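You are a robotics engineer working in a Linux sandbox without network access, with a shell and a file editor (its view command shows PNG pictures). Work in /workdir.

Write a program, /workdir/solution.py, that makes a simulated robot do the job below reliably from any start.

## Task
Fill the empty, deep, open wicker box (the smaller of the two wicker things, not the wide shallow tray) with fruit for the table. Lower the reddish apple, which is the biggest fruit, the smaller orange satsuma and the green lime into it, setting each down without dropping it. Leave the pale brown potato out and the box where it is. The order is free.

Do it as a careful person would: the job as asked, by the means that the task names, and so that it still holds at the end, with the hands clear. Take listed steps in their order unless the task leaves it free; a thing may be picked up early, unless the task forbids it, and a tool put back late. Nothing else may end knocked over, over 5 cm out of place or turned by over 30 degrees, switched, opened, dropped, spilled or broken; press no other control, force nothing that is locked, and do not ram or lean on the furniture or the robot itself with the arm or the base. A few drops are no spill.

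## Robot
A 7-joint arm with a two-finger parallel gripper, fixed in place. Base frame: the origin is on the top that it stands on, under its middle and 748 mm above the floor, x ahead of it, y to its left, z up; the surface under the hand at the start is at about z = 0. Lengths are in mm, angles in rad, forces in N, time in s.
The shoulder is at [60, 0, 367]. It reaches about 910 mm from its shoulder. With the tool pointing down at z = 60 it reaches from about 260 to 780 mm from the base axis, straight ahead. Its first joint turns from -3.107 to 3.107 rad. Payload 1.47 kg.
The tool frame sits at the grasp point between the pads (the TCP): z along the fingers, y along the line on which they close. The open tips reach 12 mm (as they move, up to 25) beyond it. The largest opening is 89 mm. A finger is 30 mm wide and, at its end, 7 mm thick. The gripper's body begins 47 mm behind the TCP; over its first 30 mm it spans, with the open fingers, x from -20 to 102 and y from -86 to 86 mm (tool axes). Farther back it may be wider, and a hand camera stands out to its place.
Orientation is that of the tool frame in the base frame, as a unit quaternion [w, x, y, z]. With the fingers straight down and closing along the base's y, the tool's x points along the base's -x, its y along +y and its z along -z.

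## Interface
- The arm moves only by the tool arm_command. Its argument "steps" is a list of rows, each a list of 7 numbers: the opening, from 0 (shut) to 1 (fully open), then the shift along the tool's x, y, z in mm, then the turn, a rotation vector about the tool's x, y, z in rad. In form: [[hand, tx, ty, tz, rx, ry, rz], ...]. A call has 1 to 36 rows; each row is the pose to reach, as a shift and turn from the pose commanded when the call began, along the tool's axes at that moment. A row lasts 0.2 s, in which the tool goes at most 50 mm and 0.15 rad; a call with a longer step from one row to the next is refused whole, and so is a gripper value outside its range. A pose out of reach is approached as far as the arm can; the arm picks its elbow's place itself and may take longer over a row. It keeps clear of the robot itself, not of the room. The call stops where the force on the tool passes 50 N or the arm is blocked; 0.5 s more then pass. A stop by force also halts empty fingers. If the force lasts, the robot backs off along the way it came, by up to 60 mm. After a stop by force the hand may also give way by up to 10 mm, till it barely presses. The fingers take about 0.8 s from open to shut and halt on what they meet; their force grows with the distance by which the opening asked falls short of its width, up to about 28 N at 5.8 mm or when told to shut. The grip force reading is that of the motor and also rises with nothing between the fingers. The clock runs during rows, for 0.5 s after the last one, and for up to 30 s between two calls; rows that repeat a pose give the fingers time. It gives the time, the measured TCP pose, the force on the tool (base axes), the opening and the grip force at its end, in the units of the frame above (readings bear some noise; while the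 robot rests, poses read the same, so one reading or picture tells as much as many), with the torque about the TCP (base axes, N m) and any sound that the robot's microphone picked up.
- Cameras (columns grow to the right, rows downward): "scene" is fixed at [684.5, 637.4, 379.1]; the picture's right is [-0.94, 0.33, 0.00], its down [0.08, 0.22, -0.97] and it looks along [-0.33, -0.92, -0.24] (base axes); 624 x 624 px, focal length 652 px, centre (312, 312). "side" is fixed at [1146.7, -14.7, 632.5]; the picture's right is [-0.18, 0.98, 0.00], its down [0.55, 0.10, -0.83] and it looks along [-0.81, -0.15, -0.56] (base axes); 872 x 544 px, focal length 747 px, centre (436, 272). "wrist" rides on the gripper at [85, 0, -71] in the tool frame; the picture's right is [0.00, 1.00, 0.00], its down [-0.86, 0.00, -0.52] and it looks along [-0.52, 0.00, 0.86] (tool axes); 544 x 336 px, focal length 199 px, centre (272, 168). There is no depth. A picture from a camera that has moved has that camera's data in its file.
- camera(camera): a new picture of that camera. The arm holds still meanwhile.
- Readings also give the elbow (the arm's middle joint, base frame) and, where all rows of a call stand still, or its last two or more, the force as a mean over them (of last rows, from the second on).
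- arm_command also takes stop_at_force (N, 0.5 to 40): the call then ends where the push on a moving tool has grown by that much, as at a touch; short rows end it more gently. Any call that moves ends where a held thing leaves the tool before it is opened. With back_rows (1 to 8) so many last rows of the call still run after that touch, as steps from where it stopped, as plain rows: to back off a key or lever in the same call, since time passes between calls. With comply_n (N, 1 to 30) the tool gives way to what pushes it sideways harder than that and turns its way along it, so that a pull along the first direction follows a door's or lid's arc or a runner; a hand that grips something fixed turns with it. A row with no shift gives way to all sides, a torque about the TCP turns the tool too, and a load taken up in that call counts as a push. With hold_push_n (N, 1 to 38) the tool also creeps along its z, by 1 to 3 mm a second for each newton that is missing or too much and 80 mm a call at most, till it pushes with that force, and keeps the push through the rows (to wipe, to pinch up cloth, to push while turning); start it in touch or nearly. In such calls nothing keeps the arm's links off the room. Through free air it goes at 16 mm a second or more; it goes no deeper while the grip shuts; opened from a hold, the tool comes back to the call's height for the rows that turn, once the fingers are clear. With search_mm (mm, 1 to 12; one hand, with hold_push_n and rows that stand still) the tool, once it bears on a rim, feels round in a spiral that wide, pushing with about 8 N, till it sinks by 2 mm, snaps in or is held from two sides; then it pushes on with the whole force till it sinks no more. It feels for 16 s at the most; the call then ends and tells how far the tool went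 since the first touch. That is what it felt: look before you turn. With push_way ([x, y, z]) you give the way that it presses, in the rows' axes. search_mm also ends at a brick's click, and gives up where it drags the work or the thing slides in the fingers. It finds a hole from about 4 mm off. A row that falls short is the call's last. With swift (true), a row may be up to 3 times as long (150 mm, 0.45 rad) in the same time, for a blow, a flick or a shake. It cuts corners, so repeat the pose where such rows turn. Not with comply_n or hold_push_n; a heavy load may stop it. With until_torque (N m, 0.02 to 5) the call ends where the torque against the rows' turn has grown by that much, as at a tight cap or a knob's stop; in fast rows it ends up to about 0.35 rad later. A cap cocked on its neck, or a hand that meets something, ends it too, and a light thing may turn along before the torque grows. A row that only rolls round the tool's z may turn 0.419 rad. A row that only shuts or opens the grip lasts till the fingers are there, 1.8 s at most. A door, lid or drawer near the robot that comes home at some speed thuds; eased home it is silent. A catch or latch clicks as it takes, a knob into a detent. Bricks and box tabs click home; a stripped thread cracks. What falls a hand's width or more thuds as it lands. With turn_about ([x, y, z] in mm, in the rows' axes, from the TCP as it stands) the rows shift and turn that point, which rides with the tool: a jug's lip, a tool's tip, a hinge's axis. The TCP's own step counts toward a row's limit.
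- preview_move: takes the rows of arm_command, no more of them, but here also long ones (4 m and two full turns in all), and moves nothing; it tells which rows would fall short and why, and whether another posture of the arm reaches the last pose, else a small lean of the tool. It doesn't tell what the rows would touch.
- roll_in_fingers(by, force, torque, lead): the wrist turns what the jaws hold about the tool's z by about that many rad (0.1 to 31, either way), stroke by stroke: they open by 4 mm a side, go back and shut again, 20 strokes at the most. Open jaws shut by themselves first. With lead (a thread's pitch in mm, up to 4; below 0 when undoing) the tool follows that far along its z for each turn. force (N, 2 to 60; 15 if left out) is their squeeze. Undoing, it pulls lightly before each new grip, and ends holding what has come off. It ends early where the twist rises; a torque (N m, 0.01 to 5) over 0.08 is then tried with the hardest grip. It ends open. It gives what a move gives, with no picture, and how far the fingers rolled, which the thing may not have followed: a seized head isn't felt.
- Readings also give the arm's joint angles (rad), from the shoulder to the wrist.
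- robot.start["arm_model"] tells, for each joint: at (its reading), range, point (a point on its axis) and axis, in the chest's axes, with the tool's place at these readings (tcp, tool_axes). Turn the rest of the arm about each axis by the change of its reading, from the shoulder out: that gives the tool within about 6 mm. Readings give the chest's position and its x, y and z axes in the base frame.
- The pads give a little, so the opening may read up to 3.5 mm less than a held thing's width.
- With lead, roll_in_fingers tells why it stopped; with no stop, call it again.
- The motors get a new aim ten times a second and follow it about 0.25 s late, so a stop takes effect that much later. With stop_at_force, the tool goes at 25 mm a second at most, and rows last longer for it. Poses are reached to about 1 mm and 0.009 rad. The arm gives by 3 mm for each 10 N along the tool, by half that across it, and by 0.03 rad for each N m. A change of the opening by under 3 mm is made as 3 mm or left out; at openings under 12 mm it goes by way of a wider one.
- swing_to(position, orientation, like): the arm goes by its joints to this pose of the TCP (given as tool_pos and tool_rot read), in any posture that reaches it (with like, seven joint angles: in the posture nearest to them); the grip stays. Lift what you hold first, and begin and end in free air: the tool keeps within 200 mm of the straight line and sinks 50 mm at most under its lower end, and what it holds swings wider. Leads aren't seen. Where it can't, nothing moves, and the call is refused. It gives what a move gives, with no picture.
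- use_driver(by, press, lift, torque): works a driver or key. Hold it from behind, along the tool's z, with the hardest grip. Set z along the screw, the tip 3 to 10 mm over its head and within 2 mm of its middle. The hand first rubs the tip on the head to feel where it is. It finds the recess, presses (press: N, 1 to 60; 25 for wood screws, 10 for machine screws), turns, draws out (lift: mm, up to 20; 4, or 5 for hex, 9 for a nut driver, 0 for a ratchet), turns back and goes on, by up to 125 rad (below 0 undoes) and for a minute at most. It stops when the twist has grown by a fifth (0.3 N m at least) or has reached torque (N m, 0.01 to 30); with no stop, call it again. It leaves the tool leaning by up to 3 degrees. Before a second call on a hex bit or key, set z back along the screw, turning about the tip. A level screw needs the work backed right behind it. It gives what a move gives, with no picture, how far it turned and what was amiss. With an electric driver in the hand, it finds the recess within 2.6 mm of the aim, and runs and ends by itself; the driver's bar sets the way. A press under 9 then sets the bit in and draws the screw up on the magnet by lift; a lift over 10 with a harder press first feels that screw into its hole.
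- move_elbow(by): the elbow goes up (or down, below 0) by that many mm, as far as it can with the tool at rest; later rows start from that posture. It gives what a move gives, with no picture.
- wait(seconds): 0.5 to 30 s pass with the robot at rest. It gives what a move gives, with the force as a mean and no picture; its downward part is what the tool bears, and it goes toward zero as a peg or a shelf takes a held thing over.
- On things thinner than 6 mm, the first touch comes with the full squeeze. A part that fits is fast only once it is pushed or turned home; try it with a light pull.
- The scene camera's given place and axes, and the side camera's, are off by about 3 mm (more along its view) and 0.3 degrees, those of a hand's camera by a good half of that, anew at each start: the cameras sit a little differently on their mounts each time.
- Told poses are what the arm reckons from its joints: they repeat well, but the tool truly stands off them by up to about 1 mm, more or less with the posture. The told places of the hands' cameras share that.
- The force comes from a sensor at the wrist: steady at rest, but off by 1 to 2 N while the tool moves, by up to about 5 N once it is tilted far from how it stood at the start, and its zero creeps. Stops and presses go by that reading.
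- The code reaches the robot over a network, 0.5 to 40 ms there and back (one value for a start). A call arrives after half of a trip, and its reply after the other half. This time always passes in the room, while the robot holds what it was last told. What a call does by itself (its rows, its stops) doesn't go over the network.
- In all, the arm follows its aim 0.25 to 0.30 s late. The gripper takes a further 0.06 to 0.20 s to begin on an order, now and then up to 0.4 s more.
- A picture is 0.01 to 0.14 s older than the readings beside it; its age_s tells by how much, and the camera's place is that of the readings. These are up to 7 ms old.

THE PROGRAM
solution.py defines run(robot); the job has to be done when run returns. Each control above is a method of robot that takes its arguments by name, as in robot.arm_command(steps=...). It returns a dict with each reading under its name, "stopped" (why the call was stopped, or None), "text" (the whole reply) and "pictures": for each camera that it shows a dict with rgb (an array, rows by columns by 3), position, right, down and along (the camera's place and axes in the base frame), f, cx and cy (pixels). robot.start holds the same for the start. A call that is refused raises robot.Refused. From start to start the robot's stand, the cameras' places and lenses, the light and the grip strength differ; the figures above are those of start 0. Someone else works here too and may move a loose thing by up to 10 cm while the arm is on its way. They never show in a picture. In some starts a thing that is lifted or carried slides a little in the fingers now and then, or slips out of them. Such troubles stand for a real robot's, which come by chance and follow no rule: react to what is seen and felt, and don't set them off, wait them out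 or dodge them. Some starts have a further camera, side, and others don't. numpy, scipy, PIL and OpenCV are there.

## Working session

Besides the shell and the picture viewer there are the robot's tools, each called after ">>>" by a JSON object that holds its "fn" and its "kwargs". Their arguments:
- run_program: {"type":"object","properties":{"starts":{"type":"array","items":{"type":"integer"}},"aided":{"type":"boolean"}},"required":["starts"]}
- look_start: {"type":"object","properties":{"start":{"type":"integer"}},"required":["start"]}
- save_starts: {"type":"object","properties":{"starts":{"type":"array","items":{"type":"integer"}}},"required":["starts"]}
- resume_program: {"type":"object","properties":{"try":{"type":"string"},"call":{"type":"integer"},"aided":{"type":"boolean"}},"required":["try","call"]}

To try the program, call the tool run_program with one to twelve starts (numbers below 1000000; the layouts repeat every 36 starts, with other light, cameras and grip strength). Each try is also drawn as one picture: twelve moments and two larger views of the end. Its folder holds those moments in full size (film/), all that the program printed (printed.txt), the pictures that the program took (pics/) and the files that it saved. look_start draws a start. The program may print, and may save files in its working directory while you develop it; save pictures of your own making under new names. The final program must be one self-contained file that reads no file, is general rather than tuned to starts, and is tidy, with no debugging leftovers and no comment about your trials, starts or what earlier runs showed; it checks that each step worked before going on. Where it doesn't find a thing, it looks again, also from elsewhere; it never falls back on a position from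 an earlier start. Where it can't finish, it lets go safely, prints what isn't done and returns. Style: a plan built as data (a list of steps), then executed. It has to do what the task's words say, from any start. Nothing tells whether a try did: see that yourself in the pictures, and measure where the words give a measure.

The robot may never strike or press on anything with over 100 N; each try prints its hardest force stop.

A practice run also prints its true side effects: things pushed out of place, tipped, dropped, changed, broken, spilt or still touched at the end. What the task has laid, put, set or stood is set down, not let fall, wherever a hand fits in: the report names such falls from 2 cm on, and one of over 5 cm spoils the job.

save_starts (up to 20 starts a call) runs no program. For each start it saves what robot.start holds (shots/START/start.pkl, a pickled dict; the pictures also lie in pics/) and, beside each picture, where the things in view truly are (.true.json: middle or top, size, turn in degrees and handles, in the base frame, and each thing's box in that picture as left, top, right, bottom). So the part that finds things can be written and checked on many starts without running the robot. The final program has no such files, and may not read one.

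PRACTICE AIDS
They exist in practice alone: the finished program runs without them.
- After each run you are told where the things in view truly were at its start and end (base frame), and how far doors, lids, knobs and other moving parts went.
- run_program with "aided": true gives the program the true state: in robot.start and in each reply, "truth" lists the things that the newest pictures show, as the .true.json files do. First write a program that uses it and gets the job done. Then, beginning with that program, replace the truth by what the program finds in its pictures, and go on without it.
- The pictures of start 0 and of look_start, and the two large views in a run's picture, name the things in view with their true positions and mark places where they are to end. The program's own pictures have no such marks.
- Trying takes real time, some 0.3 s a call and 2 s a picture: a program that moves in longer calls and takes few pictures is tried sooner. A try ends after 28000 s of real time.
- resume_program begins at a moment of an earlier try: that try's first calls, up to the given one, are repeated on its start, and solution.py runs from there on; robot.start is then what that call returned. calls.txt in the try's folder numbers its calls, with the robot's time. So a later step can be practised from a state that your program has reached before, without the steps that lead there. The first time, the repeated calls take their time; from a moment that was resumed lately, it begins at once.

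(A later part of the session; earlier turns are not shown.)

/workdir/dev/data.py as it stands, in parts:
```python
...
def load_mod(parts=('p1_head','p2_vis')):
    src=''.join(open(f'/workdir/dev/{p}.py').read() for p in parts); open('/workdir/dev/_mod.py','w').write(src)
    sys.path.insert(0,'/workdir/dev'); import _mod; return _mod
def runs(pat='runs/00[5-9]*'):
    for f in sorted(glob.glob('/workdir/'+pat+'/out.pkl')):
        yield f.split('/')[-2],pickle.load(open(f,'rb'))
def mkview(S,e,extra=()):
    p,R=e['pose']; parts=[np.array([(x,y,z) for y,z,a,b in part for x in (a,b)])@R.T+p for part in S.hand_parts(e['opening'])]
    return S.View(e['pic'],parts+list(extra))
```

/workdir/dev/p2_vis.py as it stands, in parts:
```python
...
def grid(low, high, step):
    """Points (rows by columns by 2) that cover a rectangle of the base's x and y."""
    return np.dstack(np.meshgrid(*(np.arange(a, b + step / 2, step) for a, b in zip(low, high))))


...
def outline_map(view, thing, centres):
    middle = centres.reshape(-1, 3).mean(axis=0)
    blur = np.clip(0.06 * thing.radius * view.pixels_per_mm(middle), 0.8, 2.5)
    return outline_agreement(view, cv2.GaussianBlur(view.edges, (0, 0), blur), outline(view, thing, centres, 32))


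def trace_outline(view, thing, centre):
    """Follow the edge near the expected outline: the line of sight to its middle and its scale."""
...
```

```bash
cd /workdir; cat dev/aided.py; cat dev/data.py; cat dev/t4.py
```

```text
import numpy as np, pickle
from scipy.spatial.transform import Rotation as Rot
def pose(r):
    w,x,y,z=r['tool_rot']; return np.array(r['tool_pos'],float),Rot.from_quat([x,y,z,w]).as_matrix()
def orient(yaw,pitch=0,roll=0):
    # yaw: heading of the tool's x (camera side); pitch>0 raises the camera
    R=Rot.from_euler('z',yaw).as_matrix()@np.diag([1.,-1,-1])
    return R@Rot.from_euler('y',pitch).as_matrix()@Rot.from_euler('x',roll).as_matrix()
class Arm:
    def __init__(s,robot): s.robot=robot; s.r=robot.start; s.hand=1.0
    def rows(s,p,R,hand=None,step=40,turn=0.13):
        p0,R0=pose(s.r); d=R0.T@(np.array(p,float)-p0); rv=Rot.from_matrix(R0.T@R).as_rotvec()
        n=int(max(1,np.ceil(np.linalg.norm(d)/step),np.ceil(np.linalg.norm(rv)/turn)))
        return [[s.hand]+list(d*k/n)+list(rv*k/n) for k in range(1,n+1)]
    def go(s,p,R,hand=None,step=40,turn=0.13,**kw):
        if hand is not None: s.hand=hand
        while True:
            rows=s.rows(p,R,None,step,turn)
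            s.r=s.robot.arm_command(steps=[[float(v) for v in r] for r in rows[:36]],**kw)
            if len(rows)<=36 or s.r['stopped']: break
        p1,R1=pose(s.r)
        print('go',np.round(p),'err',np.round(p1-p,1),round(Rot.from_matrix(R1.T@R).magnitude(),3),s.r['stopped'],s.r['ft_force'],s.r['opening'],s.r['joint angles'],list(s.r.get('pictures',{})))
        return s.r
    def grip(s,h,n=3):
        s.hand=h; s.r=s.robot.arm_command(steps=[[h,0,0,0,0,0,0]]*n); return s.r
from scipy.optimize import least_squares
class Kin:
    def __init__(s,start):
        m=start['arm_model']; s.at=np.array(m['at']); s.rng=np.array(m['range'])
        C=np.array(start['chest axes']).T; c=np.array(start['chest position'])
        s.pt=np.array(m['point'])@C.T+c; s.ax=np.array(m['axis'])@C.T
        s.ax/=np.linalg.norm(s.ax,axis=1)[:,None]
        s.tcp=C@m['tcp']+c; s.R=C@np.array(m['tool_axes']).T
    def fk(s,q):
        p,R=s.tcp,s.R
        Ts=Rot.from_rotvec(s.ax*(np.array(q)-s.at)[:,None]).as_matrix()
        for i in range(6,-1,-1):
            p=Ts[i]@(p-s.pt[i])+s.pt[i]; R=Ts[i]@R
        return p,R
    def ik(s,p,R,seed):
        seed=np.clip(seed,s.rng[:,0]+.06,s.rng[:,1]-.06)
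        def f(q):
            a,B=s.fk(q); return np.r_[a-p,200*Rot.from_matrix(B@R.T).as_rotvec(),1.0*(q-seed)]
        r=least_squares(f,seed,bounds=(s.rng[:,0]+.05,s.rng[:,1]-.05))
        return r.x,np.linalg.norm(r.fun[:6])
def quat(R):
    x,y,z,w=Rot.from_matrix(R).as_quat(); return [float(v) for v in (w,x,y,z)]
FR=dict(apple=(36.5,30.5),satsuma=(28.5,22.5),lime=(26.3,22))
SPOT=dict(lime=(7,-35,0,2),satsuma=(41,18,-44,20),apple=(-36,14,43,18))
def reach(w): return -90.9+np.sqrt(55**2-(w/2-9)**2)+61
def run(robot):
    a=Arm(robot); k=Kin(robot.start); out=[]; T={}
    def note(r):
        for t in r.get('truth',[]):
            if t['name']!='coaster':
                if t['name'] in T and np.linalg.norm(np.subtract(T[t['name']]['centre'],t['centre']))>4 and t['name']!=held[0]: print('MOVED',t['name'],T[t['name']]['centre'],t['centre'],a.r['time_s'],a.r['tool_pos'])
                T[t['name']]=t
    held=[None]
    def snap(name):
        r=robot.camera(camera='wrist'); note(r); out.append(dict(name=name,pic=r['pictures']['wrist'],pose=pose(a.r),opening=a.r['opening'],truth=dict(T),seen=[t['name'] for t in r['truth']]))
        if held[0]:
            p,R=pose(a.r); print('HELD',name,np.round(R.T@(T[held[0]]['centre']-p),1),a.r['opening'],a.r['grip_force'],a.r['ft_force'],T[held[0]]['tilt'])
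    def swing(p,R):
        az=np.arctan2(p[1],p[0]); j7=(az-np.arctan2(R[1,0],R[0,0])+np.pi)%(2*np.pi)-np.pi
        q,e=k.ik(np.array(p,float),R,np.array([az,.2,0,1.8,0,1.0,j7]))
        a.r=robot.swing_to(position=[float(v) for v in p],orientation=quat(R),like=[float(v) for v in q])
    def view(c,yaw,pitch=31):
        R=orient(yaw,np.radians(pitch)); return np.array(c,float)-R@[85,0,-71],R
    def box():
        t=T['napkin basket']; ang=np.radians(t['yaw']+180); eu=np.array([np.cos(ang),np.sin(ang),0]); ev=np.array([eu[1],-eu[0],0])
        return np.array(t['centre'][:2]+[0.]),-eu,ev,ang-np.pi/2
    note(robot.start)
    a.hand=1
    for i,az in enumerate((.3,0,-.3)):
        P=view([560*np.cos(az),560*np.sin(az),470],az,10)
        swing(*P) if i==0 else a.go(*P)
        snap(f'survey{i}')
    for name in ('lime','satsuma','apple'):
        r,h=FR[name]; u,v,dy,pitch=SPOT[name]; pitch=np.radians(pitch)
        B,eu,ev,yaw=box()
        a.go(*view(B+[0,0,330],yaw)); snap('box_before_'+name)
        d=reach(2*r)-14
        c=np.array(T[name]['centre'],float); R=orient(np.arctan2(c[1],c[0])-dict(lime=0,satsuma=1.3,apple=-.7)[name],pitch)
        a.go(c+[0,0,180],R,hand=1); snap('far_'+name)
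        for _ in range(4):
            c=np.array(T[name]['centre'],float)
            a.go(c-R[:,2]*d+[0,0,h+40],R); snap('near_'+name)
            if np.linalg.norm(c-T[name]['centre'])>3: continue
            a.go(c-R[:,2]*d,R,step=20); snap('around_'+name)
            if np.linalg.norm(c-T[name]['centre'])<4: break
            a.go(c-R[:,2]*d+[0,0,h+40],R)
        a.grip(0,4); held[0]=name; 
        p=pose(a.r)[0]; a.go([p[0],p[1],190],R,step=25); snap('lifted_'+name)
        if a.r['opening']<30: print('LOST',a.r['text']); held[0]=None; a.grip(1); snap('lost_'+name); note(robot.camera(camera='scene')); print('LOST AT',T[name]); continue
        B,eu,ev,yaw=box(); R=orient(yaw+np.radians(dy),pitch)
        c=B+u*eu+v*ev+[0,0,16+h]
        a.go(c+[0,0,140]-R[:,2]*d,R,step=25); snap('over_'+name)
        if a.r['opening']<30: print('LOST',a.r['text']); held[0]=None; a.grip(1); snap('lost_'+name); note(robot.camera(camera='scene')); print('LOST AT',T[name]); continue
        B,eu,ev,yaw=box(); c=B+u*eu+v*ev+[0,0,16+h]
        p,R1=pose(a.r); off=T[name]['centre']-p
        a.go(c+[0,0,100]-off,R,step=15); snap('rim_'+name)
        a.go(c+[0,0,-8]-off,R,step=4,stop_at_force=3) ; print('DOWN',T[name]['centre'],np.round(c))
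        w=a.r['opening']; a.grip((w+8)/88.8,4); held[0]=None
        p=pose(a.r)[0]; a.go(p+[0,0,130],R,step=15); snap('after_'+name); print('PUT',name,T[name]['centre'],np.round(c))
        a.hand=1
    B,eu,ev,yaw=box(); a.go(*view(B+[0,0,330],yaw)); snap('box_end')
    pickle.dump(out,open('out.pkl','wb'))
import pickle,glob,sys,os,numpy as np,importlib.util
def load_mod(parts=('p1_head','p2_vis')):
    src=''.join(open(f'/workdir/dev/{p}.py').read() for p in parts); open('/workdir/dev/_mod.py','w').write(src)
    sys.path.insert(0,'/workdir/dev'); import _mod; return _mod
def runs(pat='runs/00[5-9]*'):
    for f in sorted(glob.glob('/workdir/'+pat+'/out.pkl')):
        yield f.split('/')[-2],pickle.load(open(f,'rb'))
def mkview(S,e,extra=()):
    p,R=e['pose']; parts=[np.array([(x,y,z) for y,z,a,b in part for x in (a,b)])@R.T+p for part in S.hand_parts(e['opening'])]
    return S.View(e['pic'],parts+list(extra))
from data import *; import cv2,time
S=load_mod()
POT={0:(205,-177,24),1:(134,-247,24),2:(170,-212,24)}
st={}; rng=np.random.default_rng(0); rows=[]
for name,o in runs():
    n=int(name.split('start')[1])
    for e in o:
        k=e['name'].split('_')[0]
        if k not in('survey1','survey2','far','near','around','box','after'): continue
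        v=mkview(S,e)
        for f in S.FRUITS+(S.POTATO,):
            c=np.array(e['truth'][f.name]['centre'] if f is not S.POTATO else POT[n%3],float)
            if k=='around' and f.name not in e['name']: continue
            if k in('box','after') and c[2]<35: continue
            g=S.grid(c[:2]-12,c[:2]+12,3)+rng.uniform(-1.5,1.5,2); C=np.dstack([g,np.full(g.shape[:2],c[2])])
            a,vis=S.outline_map(v,f,C)
            if vis.mean()<.85: continue
            c0=C.reshape(-1,3)[a.argmax()]
            d,s,tr=S.trace_outline(v,f,c0); p=v.origin+d*(c[2]-v.origin[2])/d[2]
            sc=S.outline_agreement(v,cv2.GaussianBlur(v.edges,(0,0),1),tr)[0]
            col=S.inner_colours(v,tr); r,g_,b=col.T
            hue=np.degrees(np.arctan2(np.sqrt(3)*(g_-b),2*r-g_-b)); sat=1-col.min(1)/col.max(1)
            kk=k if f.name in e['name'] or k[:3] in('sur','box') else 'side'
            R=e['pose'][1]; h=R[:2,0]/np.linalg.norm(R[:2,0])
            st.setdefault((f.name,kk[:6]),[]).append((np.linalg.norm((c0-c)[:2]),np.linalg.norm((p-c)[:2]),(p-c)[:2]@h,s,a.max(),sc,np.percentile(hue,20),np.median(hue),np.median(sat),np.percentile(sat,85),np.median(r)))
            rows.append((f.name,kk,name,col,s))
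pickle.dump(rows,open('cols.pkl','wb'))
print('coarse err, fine err, along, scale, score, traced score, hue20, hue50, sat50, sat85, r')
for k in sorted(st):
    l=np.array(st[k]); print('%-8s%-7s%3d'%(*k,len(l)),' | '.join(('%.1f %.1f' if i<3 else '%.0f %.0f' if i in(6,7) else '%.2f %.2f')%(l[:,i].min() if i>1 else np.median(l[:,i]),l[:,i].max()) for i in range(l.shape[1])))
```

```bash
cd /workdir/dev; cat > t5.py <<'E'
from data import *; import cv2,time
from scipy.optimize import least_squares
from scipy.spatial.transform import Rotation as Rot
S=load_mod()
allobs={}
for name,o in runs():
    obs=[]
    for e in o:
        k=e['name'].split('_')[0]
        if k not in('survey1','survey2','survey0','far','near','around','box','after'): continue
        v=mkview(S,e)
        for f in S.FRUITS:
            c=np.array(e['truth'][f.name]['centre'],float)
            if k=='around' and f.name not in e['name']: continue
            if k in('box','after') and c[2]<35: continue
            a,vis=S.outline_map(v,f,c[None,None])
            if vis.mean()<.85: continue
            d,s,tr=S.trace_outline(v,f,c)
            obs.append((k,f.name,v.axes@d,v.axes@(c-v.origin),s,e['name']))
    allobs[name]=obs
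    def res(p):
        Rm=Rot.from_rotvec(p[3:6]).as_matrix()
        out=[]
        for k,n,d,c,s,_ in obs:
            cc=Rm@(c-p[:3]); out.append((cc[:2]/cc[2]-d[:2]/d[2])*cc[2])
        return np.ravel(out)
    r=least_squares(res,np.zeros(6),loss='soft_l1',f_scale=1)
    print(name,len(obs),'t',r.x[:3].round(1),'rot',np.degrees(r.x[3:]).round(2),'rms0 %.2f rms %.2f'%(np.sqrt(np.mean(res(np.zeros(6))**2)),np.sqrt(np.mean(r.fun**2))), 'f',o[0]['pic']['f'])
pickle.dump(allobs,open('obs.pkl','wb'))
E
python t5.py
```

```text
005_start0 28 t [-0.6  0.4 -0.2] rot [-0.01 -0.01  0.06] rms0 0.58 rms 0.35 f 199.0
005_start1 29 t [-0.8 -0.5  1.1] rot [ 0.02 -0.06  0.01] rms0 0.66 rms 0.37 f 199.0
005_start10 29 t [-0.7  1.2 -0.3] rot [ 0.04 -0.02  0.05] rms0 1.17 rms 0.38 f 199.0
005_start11 29 t [ 0.9  0.9 -0.6] rot [-0.07  0.05  0.03] rms0 0.77 rms 0.43 f 199.0
005_start2 29 t [-1.   0.8  0.2] rot [-0.06 -0.1   0.11] rms0 0.65 rms 0.34 f 199.0
005_start4 29 t [-0.5  2.1  0.8] rot [-0.13 -0.14  0.01] rms0 1.19 rms 0.58 f 199.0
006_start12 33 t [ 1.2 -0.  -0.9] rot [-0.07  0.03 -0.05] rms0 0.92 rms 0.50 f 199.0
006_start13 31 t [ 0.6  1.  -0.4] rot [0.04 0.1  0.09] rms0 0.92 rms 0.36 f 199.0
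006_start14 32 t [ 0.1  0.1 -0.3] rot [0.04 0.05 0.05] rms0 0.57 rms 0.47 f 199.0
006_start15 33 t [-0.3 -0.4 -0.9] rot [-0.03 -0.04  0.04] rms0 0.64 rms 0.43 f 199.0
006_start16 31 t [0.3 0.8 1. ] rot [0.   0.05 0.1 ] rms0 0.70 rms 0.38 f 199.0
006_start17 33 t [-0.3  0.2  0.2] rot [-0.03 -0.04  0.  ] rms0 0.41 rms 0.39 f 199.0
006_start3 33 t [-1.1  1.2 -0.6] rot [-0.11 -0.02  0.09] rms0 1.03 rms 0.47 f 199.0
006_start5 32 t [-0.5  0.6  1.4] rot [-0.07 -0.13 -0.03] rms0 0.56 rms 0.37 f 199.0
006_start6 33 t [-0.6  1.2  2.5] rot [ 0.03 -0.1   0.09] rms0 1.26 rms 0.54 f 199.0
006_start7 31 t [ 0.4 -0.2  0.6] rot [-0.03  0.05 -0.06] rms0 0.54 rms 0.39 f 199.0
006_start8 32 t [0.1 1.1 1.2] rot [-0.02 -0.08  0.06] rms0 0.89 rms 0.45 f 199.0
006_start9 33 t [-0.6  0.4  0.6] rot [ 0.03 -0.03  0.09] rms0 0.75 rms 0.54 f 199.0
```

```bash
cd /workdir/dev; time python t4.py; cat ../runs/006_start3/printed.txt | head -5; python - <<'E'
import pickle,numpy as np
o=pickle.load(open('/workdir/runs/006_start3/out.pkl','rb'))
print(o[0]['pic'].keys()); print(o[0]['truth'])
for e in o[:8]:
    p,R=e['pose']; print(e['name'],R.T@(np.array(e['pic']['position'])-p), (np.array([e['pic'][k] for k in('right','down','along')])@R).round(4).ravel())
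E
```

```text
coarse err, fine err, along, scale, score, traced score, hue20, hue50, sat50, sat85, r
apple   after   18 3.5 4.7 | 2.9 3.9 | -2.8 1.6 | 0.95 1.02 | 0.69 0.83 | 0.91 0.94 | 16 22 | 19 32 | 0.73 0.88 | 0.91 0.97 | 0.64 0.98
apple   around   1 2.7 2.7 | 1.5 1.5 | -0.5 -0.5 | 0.99 0.99 | 0.44 0.44 | 0.73 0.73 | 15 15 | 21 21 | 0.79 0.79 | 0.87 0.87 | 0.68 0.68
apple   box     18 3.2 5.9 | 2.8 5.5 | -2.8 5.4 | 0.97 1.01 | 0.81 0.89 | 0.92 0.95 | 19 29 | 23 39 | 0.65 0.84 | 0.83 0.94 | 0.71 1.00
apple   far     18 2.2 5.6 | 2.0 5.0 | -3.0 5.0 | 0.96 1.00 | 0.64 0.76 | 0.78 0.87 | 19 30 | 23 39 | 0.65 0.82 | 0.78 0.88 | 0.65 0.99
apple   near    18 1.9 5.0 | 2.0 4.5 | -2.5 2.7 | 0.95 1.01 | 0.52 0.66 | 0.82 0.89 | 17 28 | 21 37 | 0.68 0.83 | 0.82 0.91 | 0.61 0.99
apple   side    10 3.5 7.6 | 3.4 7.0 | -2.9 5.6 | 0.97 1.05 | 0.46 0.70 | 0.70 0.86 | 17 35 | 22 43 | 0.55 0.84 | 0.71 0.92 | 0.65 1.00
apple   survey  30 2.9 7.5 | 2.6 7.7 | -2.9 7.0 | 0.94 1.00 | 0.69 0.85 | 0.77 0.86 | 19 39 | 22 45 | 0.53 0.84 | 0.68 0.91 | 0.65 1.00
lime    after   18 2.9 6.0 | 2.7 5.4 | -1.6 5.3 | 0.96 1.00 | 0.79 0.87 | 0.89 0.94 | 68 76 | 71 80 | 0.80 0.91 | 0.90 0.96 | 0.27 0.48
lime    around  18 2.8 7.2 | 2.4 6.1 | -1.2 5.9 | 0.95 1.06 | 0.56 0.63 | 0.81 0.89 | 68 77 | 73 87 | 0.74 0.91 | 0.89 0.97 | 0.19 0.59
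lime    box     54 2.4 5.9 | 2.3 5.7 | -3.1 4.6 | 0.95 1.01 | 0.80 0.90 | 0.84 0.94 | 65 75 | 70 80 | 0.79 0.92 | 0.88 0.97 | 0.24 0.53
lime    far     18 2.2 6.1 | 2.1 5.5 | -1.6 5.5 | 0.98 1.01 | 0.85 0.92 | 0.93 0.97 | 70 79 | 73 91 | 0.68 0.81 | 0.80 0.92 | 0.29 0.78
lime    near    18 2.5 5.4 | 2.0 4.5 | -1.6 4.5 | 0.98 1.03 | 0.72 0.83 | 0.94 0.96 | 70 78 | 74 90 | 0.68 0.82 | 0.84 0.93 | 0.28 0.70
lime    side    54 3.6 16.7 | 3.5 17.1 | -14.5 12.1 | 0.93 1.05 | 0.09 0.84 | 0.12 0.93 | 29 79 | 32 82 | 0.43 0.94 | 0.59 0.98 | 0.18 0.86
lime    survey  27 3.0 5.7 | 2.8 5.7 | -3.4 5.6 | 0.98 1.00 | 0.80 0.93 | 0.79 0.94 | 67 77 | 71 88 | 0.66 0.80 | 0.83 0.91 | 0.26 0.68
potato  side    22 5.3 12.4 | 4.1 11.3 | -11.2 1.5 | 0.92 0.97 | 0.31 0.57 | 0.50 0.76 | 28 36 | 33 42 | 0.48 0.68 | 0.73 0.82 | 0.62 0.98
potato  survey  15 4.8 8.4 | 4.4 7.5 | -7.1 2.8 | 0.92 0.97 | 0.29 0.68 | 0.38 0.73 | 32 37 | 34 44 | 0.43 0.68 | 0.67 0.79 | 0.60 1.00
satsuma after   18 1.9 3.8 | 1.9 3.8 | -2.4 3.4 | 0.97 1.03 | 0.81 0.92 | 0.90 0.95 | 15 20 | 22 27 | 0.87 0.93 | 0.97 0.99 | 0.67 0.98
satsuma around  18 2.1 4.8 | 2.0 4.6 | -1.4 4.6 | 0.95 1.04 | 0.58 0.72 | 0.77 0.94 | 19 32 | 21 39 | 0.79 0.94 | 0.86 0.96 | 0.66 0.99
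satsuma box     36 2.2 6.3 | 2.0 6.2 | -4.3 4.5 | 0.98 1.02 | 0.88 0.95 | 0.93 0.96 | 18 24 | 22 32 | 0.83 0.92 | 0.94 0.98 | 0.72 0.99
satsuma far     18 2.6 4.2 | 2.3 4.0 | -2.2 3.6 | 0.98 1.03 | 0.77 0.91 | 0.80 0.94 | 27 38 | 29 52 | 0.43 0.87 | 0.82 0.94 | 0.78 1.00
satsuma near    18 2.0 5.3 | 1.7 4.7 | -1.5 4.7 | 0.97 1.04 | 0.70 0.84 | 0.86 0.96 | 26 37 | 28 49 | 0.55 0.88 | 0.83 0.95 | 0.75 1.00
satsuma side    52 3.3 12.0 | 3.2 11.5 | -2.2 5.1 | 0.96 1.07 | 0.44 0.91 | 0.53 0.93 | 15 51 | 21 58 | 0.26 0.94 | 0.51 0.99 | 0.70 1.00
satsuma survey  30 2.8 6.8 | 3.0 6.7 | -2.5 6.4 | 0.99 1.02 | 0.71 0.93 | 0.67 0.92 | 22 38 | 28 55 | 0.36 0.90 | 0.80 0.95 | 0.73 1.00
go [489.   0. 385.] err [ 0.1 -0.9 -1. ] 0.011 None [0.1, -0.1, -0.2] 88.8 [0.136, -0.304, -0.127, 2.231, -0.037, 1.037, 0.031] []
go [ 467. -144.  385.] err [0.7 1.6 0.9] 0.006 None [0.0, -0.2, 0.0] 88.8 [-0.031, -0.305, -0.278, 2.22, -0.094, 1.042, 0.031] []
go [ 666. -201.  225.] err [-1.3 -1.  -0.3] 0.007 None [0.0, -0.1, 0.0] 88.8 [0.044, 0.463, -0.368, 1.963, -0.342, 0.283, 0.812] []
go [ 367. -156.  202.] err [ 0.9 -0.6 -0.8] 0.006 None [-0.2, -0.2, 0.0] 88.8 [-0.209, -0.234, -0.274, 2.693, -0.096, 0.635, 0.002] []
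go [ 367. -156.   92.] err [ 0.1 -0.9  0.7] 0.004 None [0.3, -0.2, -0.2] 88.8 [-0.192, 0.162, -0.243, 2.723, 0.19, 0.23, -0.211] []
dict_keys(['position', 'right', 'down', 'along', 'f', 'cx', 'cy', 'age_s', 'rgb'])
{'apple': {'name': 'apple', 'centre': [566.0, 71.0, 31.0], 'size': [73.0, 73.0, 61.0], 'yaw': -135.0, 'tilt': 0, 'foot_top_z': [0.0, 61.0]}, 'napkin basket': {'name': 'napkin basket', 'centre': [693.0, -226.0, 56.0], 'size': [197.0, 147.0, 95.0], 'yaw': -133.0, 'tilt': 0, 'foot_top_z': [8.0, 103.0]}, 'satsuma': {'name': 'satsuma', 'centre': [426.0, 0.0, 22.0], 'size': [57.0, 57.0, 45.0], 'yaw': -135.0, 'tilt': 6, 'foot_top_z': [-5.0, 48.0]}, 'lime': {'name': 'lime', 'centre': [367.0, -156.0, 22.0], 'size': [52.0, 53.0, 44.0], 'yaw': -135.0, 'tilt': 0, 'foot_top_z': [0.0, 44.0]}, 'woven tray': {'name': 'woven tray', 'centre': [622.0, -262.0, 31.0], 'size': [387.0, 267.0, 62.0], 'yaw': -135.0, 'tilt': 0, 'foot_top_z': [0.0, 62.0]}, 'potato': {'name': 'potato', 'centre': [205.0, -177.0, 24.0], 'size': [89.0, 63.0, 48.0], 'yaw': -135.0, 'tilt': 0, 'foot_top_z': [0.0, 48.0]}}
survey0 [ 84.48118094   0.35673716 -70.32910354] [-1.100e-03  1.000e+00  2.400e-03 -8.563e-01  3.000e-04 -5.165e-01
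 -5.165e-01 -2.700e-03  8.562e-01]
survey1 [ 84.67212824   0.3129412  -70.2932626 ] [-1.6000e-03  1.0001e+00  1.0000e-04 -8.5560e-01 -1.2000e-03 -5.1750e-01
 -5.1740e-01 -9.0000e-04  8.5570e-01]
survey2 [ 84.75524734   0.34988442 -70.20730467] [-1.0000e-04  1.0001e+00  2.1000e-03 -8.5570e-01  1.0000e-03 -5.1740e-01
 -5.1740e-01 -1.8000e-03  8.5570e-01]
box_before_lime [ 84.57566915   0.21151273 -70.46077952] [ 0.000e+00  1.000e+00  4.000e-04 -8.555e-01  3.000e-04 -5.179e-01
 -5.180e-01 -4.000e-04  8.554e-01]
far_lime [ 84.79986881   0.50584847 -69.93508681] [-1.200e-03  1.000e+00  1.200e-03 -8.552e-01 -3.000e-04 -5.181e-01
 -5.182e-01 -1.800e-03  8.553e-01]
near_lime [ 84.78236844   0.56056363 -70.11302141] [-1.800e-03  1.000e+00  1.700e-03 -8.565e-01 -7.000e-04 -5.161e-01
 -5.161e-01 -2.400e-03  8.565e-01]
around_lime [ 85.08981666   0.6770612  -69.94165204] [-1.400e-03  1.000e+00  1.000e-03 -8.558e-01 -5.000e-04 -5.175e-01
 -5.175e-01 -1.500e-03  8.558e-01]
lifted_lime [ 84.91391351   0.43957112 -70.22424133] [-4.000e-04  1.000e+00  1.400e-03 -8.553e-01  4.000e-04 -5.180e-01
 -5.180e-01 -1.400e-03  8.553e-01]
real	0m13.634s
user	0m13.166s
sys	0m0.800s
```

```bash
cd /workdir/dev; cat > t6.py <<'E'
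from data import *; import cv2,time
S=load_mod()
rng=np.random.default_rng(0)
for name,o in runs('runs/006_start[346]'):
    print(name)
    for e in o:
        k=e['name'].split('_')[0]
        if k not in('far','near'): continue
        v=mkview(S,e)
        for f in S.FRUITS:
            if f.name not in e['name']: continue
            c=np.array(e['truth'][f.name]['centre'],float)
            out=[]
            for off in ([0,0,0],[3,0,0],[-3,0,0],[0,3,0],[0,-3,0]):
                d,s,tr=S.trace_outline(v,f,c+off); p=v.origin+d*(c[2]-v.origin[2])/d[2]; out.append((p-c)[:2].round(1))
            g=S.grid(c[:2]-8,c[:2]+8,.5); C=np.dstack([g,np.full(g.shape[:2],c[2])])
            a,vis=S.outline_map(v,f,C)
            print(e['name'],*out,'map',(C.reshape(-1,3)[a.argmax()]-c)[:2])
E
python t6.py
```

```text
006_start3
far_lime [ 0.1 -1. ] [ 1.7 -0.9] [-1.5 -0.9] [0.  0.8] [ 0.1 -2.7] map [ 0.5 -2. ]
near_lime [ 1.1 -1.3] [ 2.6 -1.3] [-0.4 -1.3] [1.  0.3] [ 1.1 -2.9] map [ 2.5 -2.5]
far_satsuma [-0.9 -0.8] [ 0.7 -0.8] [-2.5 -0.8] [-0.9  0.8] [-0.9 -2.5] map [-2.  -1.5]
near_satsuma [-0.4 -1.5] [ 1.1 -1.5] [-1.9 -1.4] [-0.4  0. ] [-0.4 -3. ] map [-1.  -2.5]
far_apple [ 0.8 -1.1] [ 2.3 -1.1] [-0.9 -1.1] [0.7 0.5] [ 0.7 -2.7] map [ 1.  -2.5]
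near_apple [ 0.5 -1.1] [ 2.  -1.2] [-1.1 -1.2] [0.6 0.4] [ 0.5 -2.7] map [ 0.5 -2.5]
006_start6
far_lime [ 2.  -0.7] [ 3.6 -0.7] [ 0.1 -0.5] [1.9 1.2] [ 1.9 -2.5] map [ 4.  -1.5]
near_lime [ 2.  -0.9] [ 3.5 -0.9] [ 0.2 -0.6] [1.8 0.9] [ 2.1 -2.6] map [ 3.5 -1.5]
far_satsuma [ 0.6 -1.2] [ 2.2 -1.1] [-1.2 -1.1] [0.6 0.5] [ 0.6 -2.7] map [ 1.  -2.5]
near_satsuma [ 0.2 -1.1] [ 1.7 -1.1] [-1.4 -1.1] [0.2 0.4] [ 0.2 -2.7] map [ 0. -2.]
far_apple [1.5 0.3] [3.  0.3] [-0.1  0.3] [1.5 1.9] [ 1.5 -1.3] map [2.5 0.5]
near_apple [ 1.2 -0.3] [ 2.8 -0.2] [-0.3 -0.3] [1.3 1.2] [ 1.2 -1.8] map [ 2.5 -1. ]
```

```bash
cd /workdir/dev; cat fit2.py; cat vis.py | head -40; python - <<'E'
import pickle,numpy as np,cv2
ims=[]
for r,names in (('005_start10',('survey2','box_before_apple')),('005_start11',('survey2','box_before_apple')),('005_start4',('survey2','box_before_apple'))):
    o=pickle.load(open(f'/workdir/runs/{r}/out.pkl','rb'))
    ims.append(np.hstack([cv2.resize(np.array([e for e in o if e['name']==n][0]['pic']['rgb']),None,fx=1.5,fy=1.5,interpolation=cv2.INTER_CUBIC) for n in names]))
cv2.imwrite('a.png',np.vstack(ims)[...,::-1])
E
```

```text
import sys; sys.path.insert(0,'dev')
import fit; from fit import *
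from scipy.optimize import minimize
import itertools
t=float(sys.argv[1]); pm=float(sys.argv[2]); rm=float(sys.argv[3])+1e-3
def cl(name,x,others):
    u,v,yaw,pitch,roll=x; r,h=F[name]; R=orient(*np.radians([yaw,pitch,roll]))
    d=joint(2*r)[1][1]+61-t
    c=np.array([u,v,FL+h]); P=np.vstack([fit.hand(2*r+7),fit.hand(2*r)[:30]]); P=(P-[0,0,d])@R.T+c
    up=P[:,2]-RIM; out=[]
    for side in (HU-P[:,0],HU+P[:,0],HV-P[:,1],HV+P[:,1]):
        out.append(np.where(up>0,np.hypot(np.maximum(side,0),up),side).min())
    out+=[P[:,2].min()-FL+3,HU-abs(u)-r+2,HV-abs(v)-r+2]
    for n,(a,b) in others:
        r2,h2=F[n]; hd=np.hypot(P[:,0]-a,P[:,1]-b); dz=np.maximum(P[:,2]-FL-h2,0)*r2/h2
        out+=[(np.hypot(hd,dz)-r2).min(),np.hypot(u-a,v-b)-r-r2+2]
    return out
rng=np.random.default_rng(0); res=[]
for it in range(60):
    order=list(itertools.permutations(F))[it%6]
    def f(X):
        X=X[:15].reshape(3,5); return [cl(n,X[i],[(order[j],X[j,:2]) for j in range(i)]) for i,n in enumerate(order)]
    sg=rng.choice([-1,1]); pos=[(-42,sg*25),(42,sg*25),(0,-sg*25)] if rng.random()<.7 else [(-45,25),(45,-25),(0,0)]
    pos=[pos[i] for i in rng.permutation(3)]
    x0=np.concatenate([[u,v,90-np.sign(u)*rng.choice([45,45,0,-30]),rng.uniform(0,pm),0] for u,v in pos]+[[0]])
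    b=[(-60,60),(-37,37),(20,160),(0,pm),(-rm,rm)]*3+[(-30,30)]
    r=minimize(lambda X:-10*X[15],x0,method='SLSQP',bounds=b,constraints=dict(type='ineq',fun=lambda X:np.concatenate(f(X))-X[15]),options=dict(maxiter=60,eps=.05))
    res.append((np.concatenate(f(r.x)).min(),order,r.x,f(r.x)))
res.sort(key=lambda r:-r[0])
for m,order,x,d in res[:4]:
    print(sys.argv[1:],round(m,1))
    for n,y,e in zip(order,x[:15].reshape(3,5),d): print('   ',n,np.round(y),np.round(e))
import numpy as np,cv2,pickle,json,glob
def project(pic,P):
    d=np.asarray(P,float)-pic['position']; z=d@pic['along']
    return np.stack([pic['cx']+pic['f']*(d@pic['right'])/z,pic['cy']+pic['f']*(d@pic['down'])/z],-1)
def plane(pic,o,ex,ey,xs,ys):
    X,Y=np.meshgrid(xs,ys); P=np.array(o)+X[...,None]*np.array(ex)+Y[...,None]*np.array(ey)
    uv=(project(pic,P)-0.5).astype(np.float32)
    return cv2.remap(pic['rgb'][:,:,::-1].copy(),uv[...,0],uv[...,1],cv2.INTER_CUBIC)
def grid(im,xs,ys,step=10):
    for v in range(-300,301,step):
        i=np.argmin(abs(xs-v))
        if abs(xs[i]-v)<.3:
            im[::2,i]=(0,255,0) if v%50==0 else (255,200,0); cv2.putText(im,str(v),(i-8,10),0,.3,(0,0,255))
        i=np.argmin(abs(ys-v))
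        if abs(ys[i]-v)<.3:
            im[i,::2]=(0,255,0) if v%50==0 else (255,200,0); cv2.putText(im,str(v),(0,i),0,.3,(0,0,255))
    return im
def loadpic(png):
    d=json.load(open(png[:-4]+'.json')); d={k:(np.array(v) if isinstance(v,list) else v) for k,v in d.items()}
    d['rgb']=cv2.imread(png)[:,:,::-1].copy(); return dTraceback (most recent call last):
  File "<stdin>", line 5, in <module>
IndexError: list index out of range
```

View /workdir/dev/a.png

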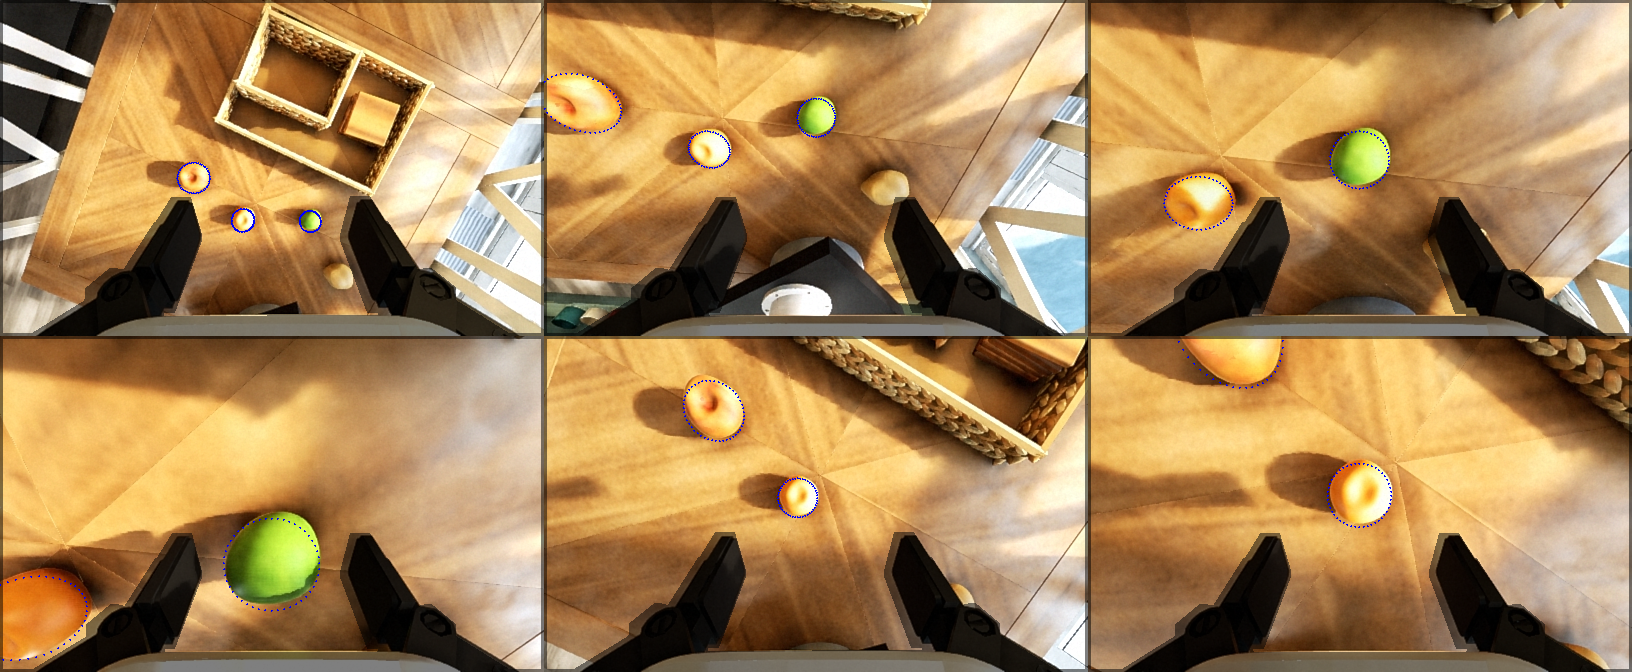

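```bash
cd /workdir/dev; python - <<'E'
import pickle,numpy as np,cv2
ims=[]
for r in ('005_start10','005_start11','005_start4','006_start9'):
    o=pickle.load(open(f'/workdir/runs/{r}/out.pkl','rb'))
    names=[e['name'] for e in o]; print(names[:5])
    es=[[e for e in o if e['name'].startswith('survey')][-1],[e for e in o if e['name']=='box_before_apple'][0],[e for e in o if e['name']=='over_apple'][0]]
    ims.append(np.hstack([np.array(e['pic']['rgb']) for e in es]))
cv2.imwrite('a.png',np.vstack(ims)[...,::-1])
E
```

```text
['survey0', 'survey1', 'box_before_lime', 'far_lime', 'near_lime']
['survey0', 'survey1', 'box_before_lime', 'far_lime', 'near_lime']
['survey0', 'survey1', 'box_before_lime', 'far_lime', 'near_lime']
['survey0', 'survey1', 'survey2', 'box_before_lime', 'far_lime']
```

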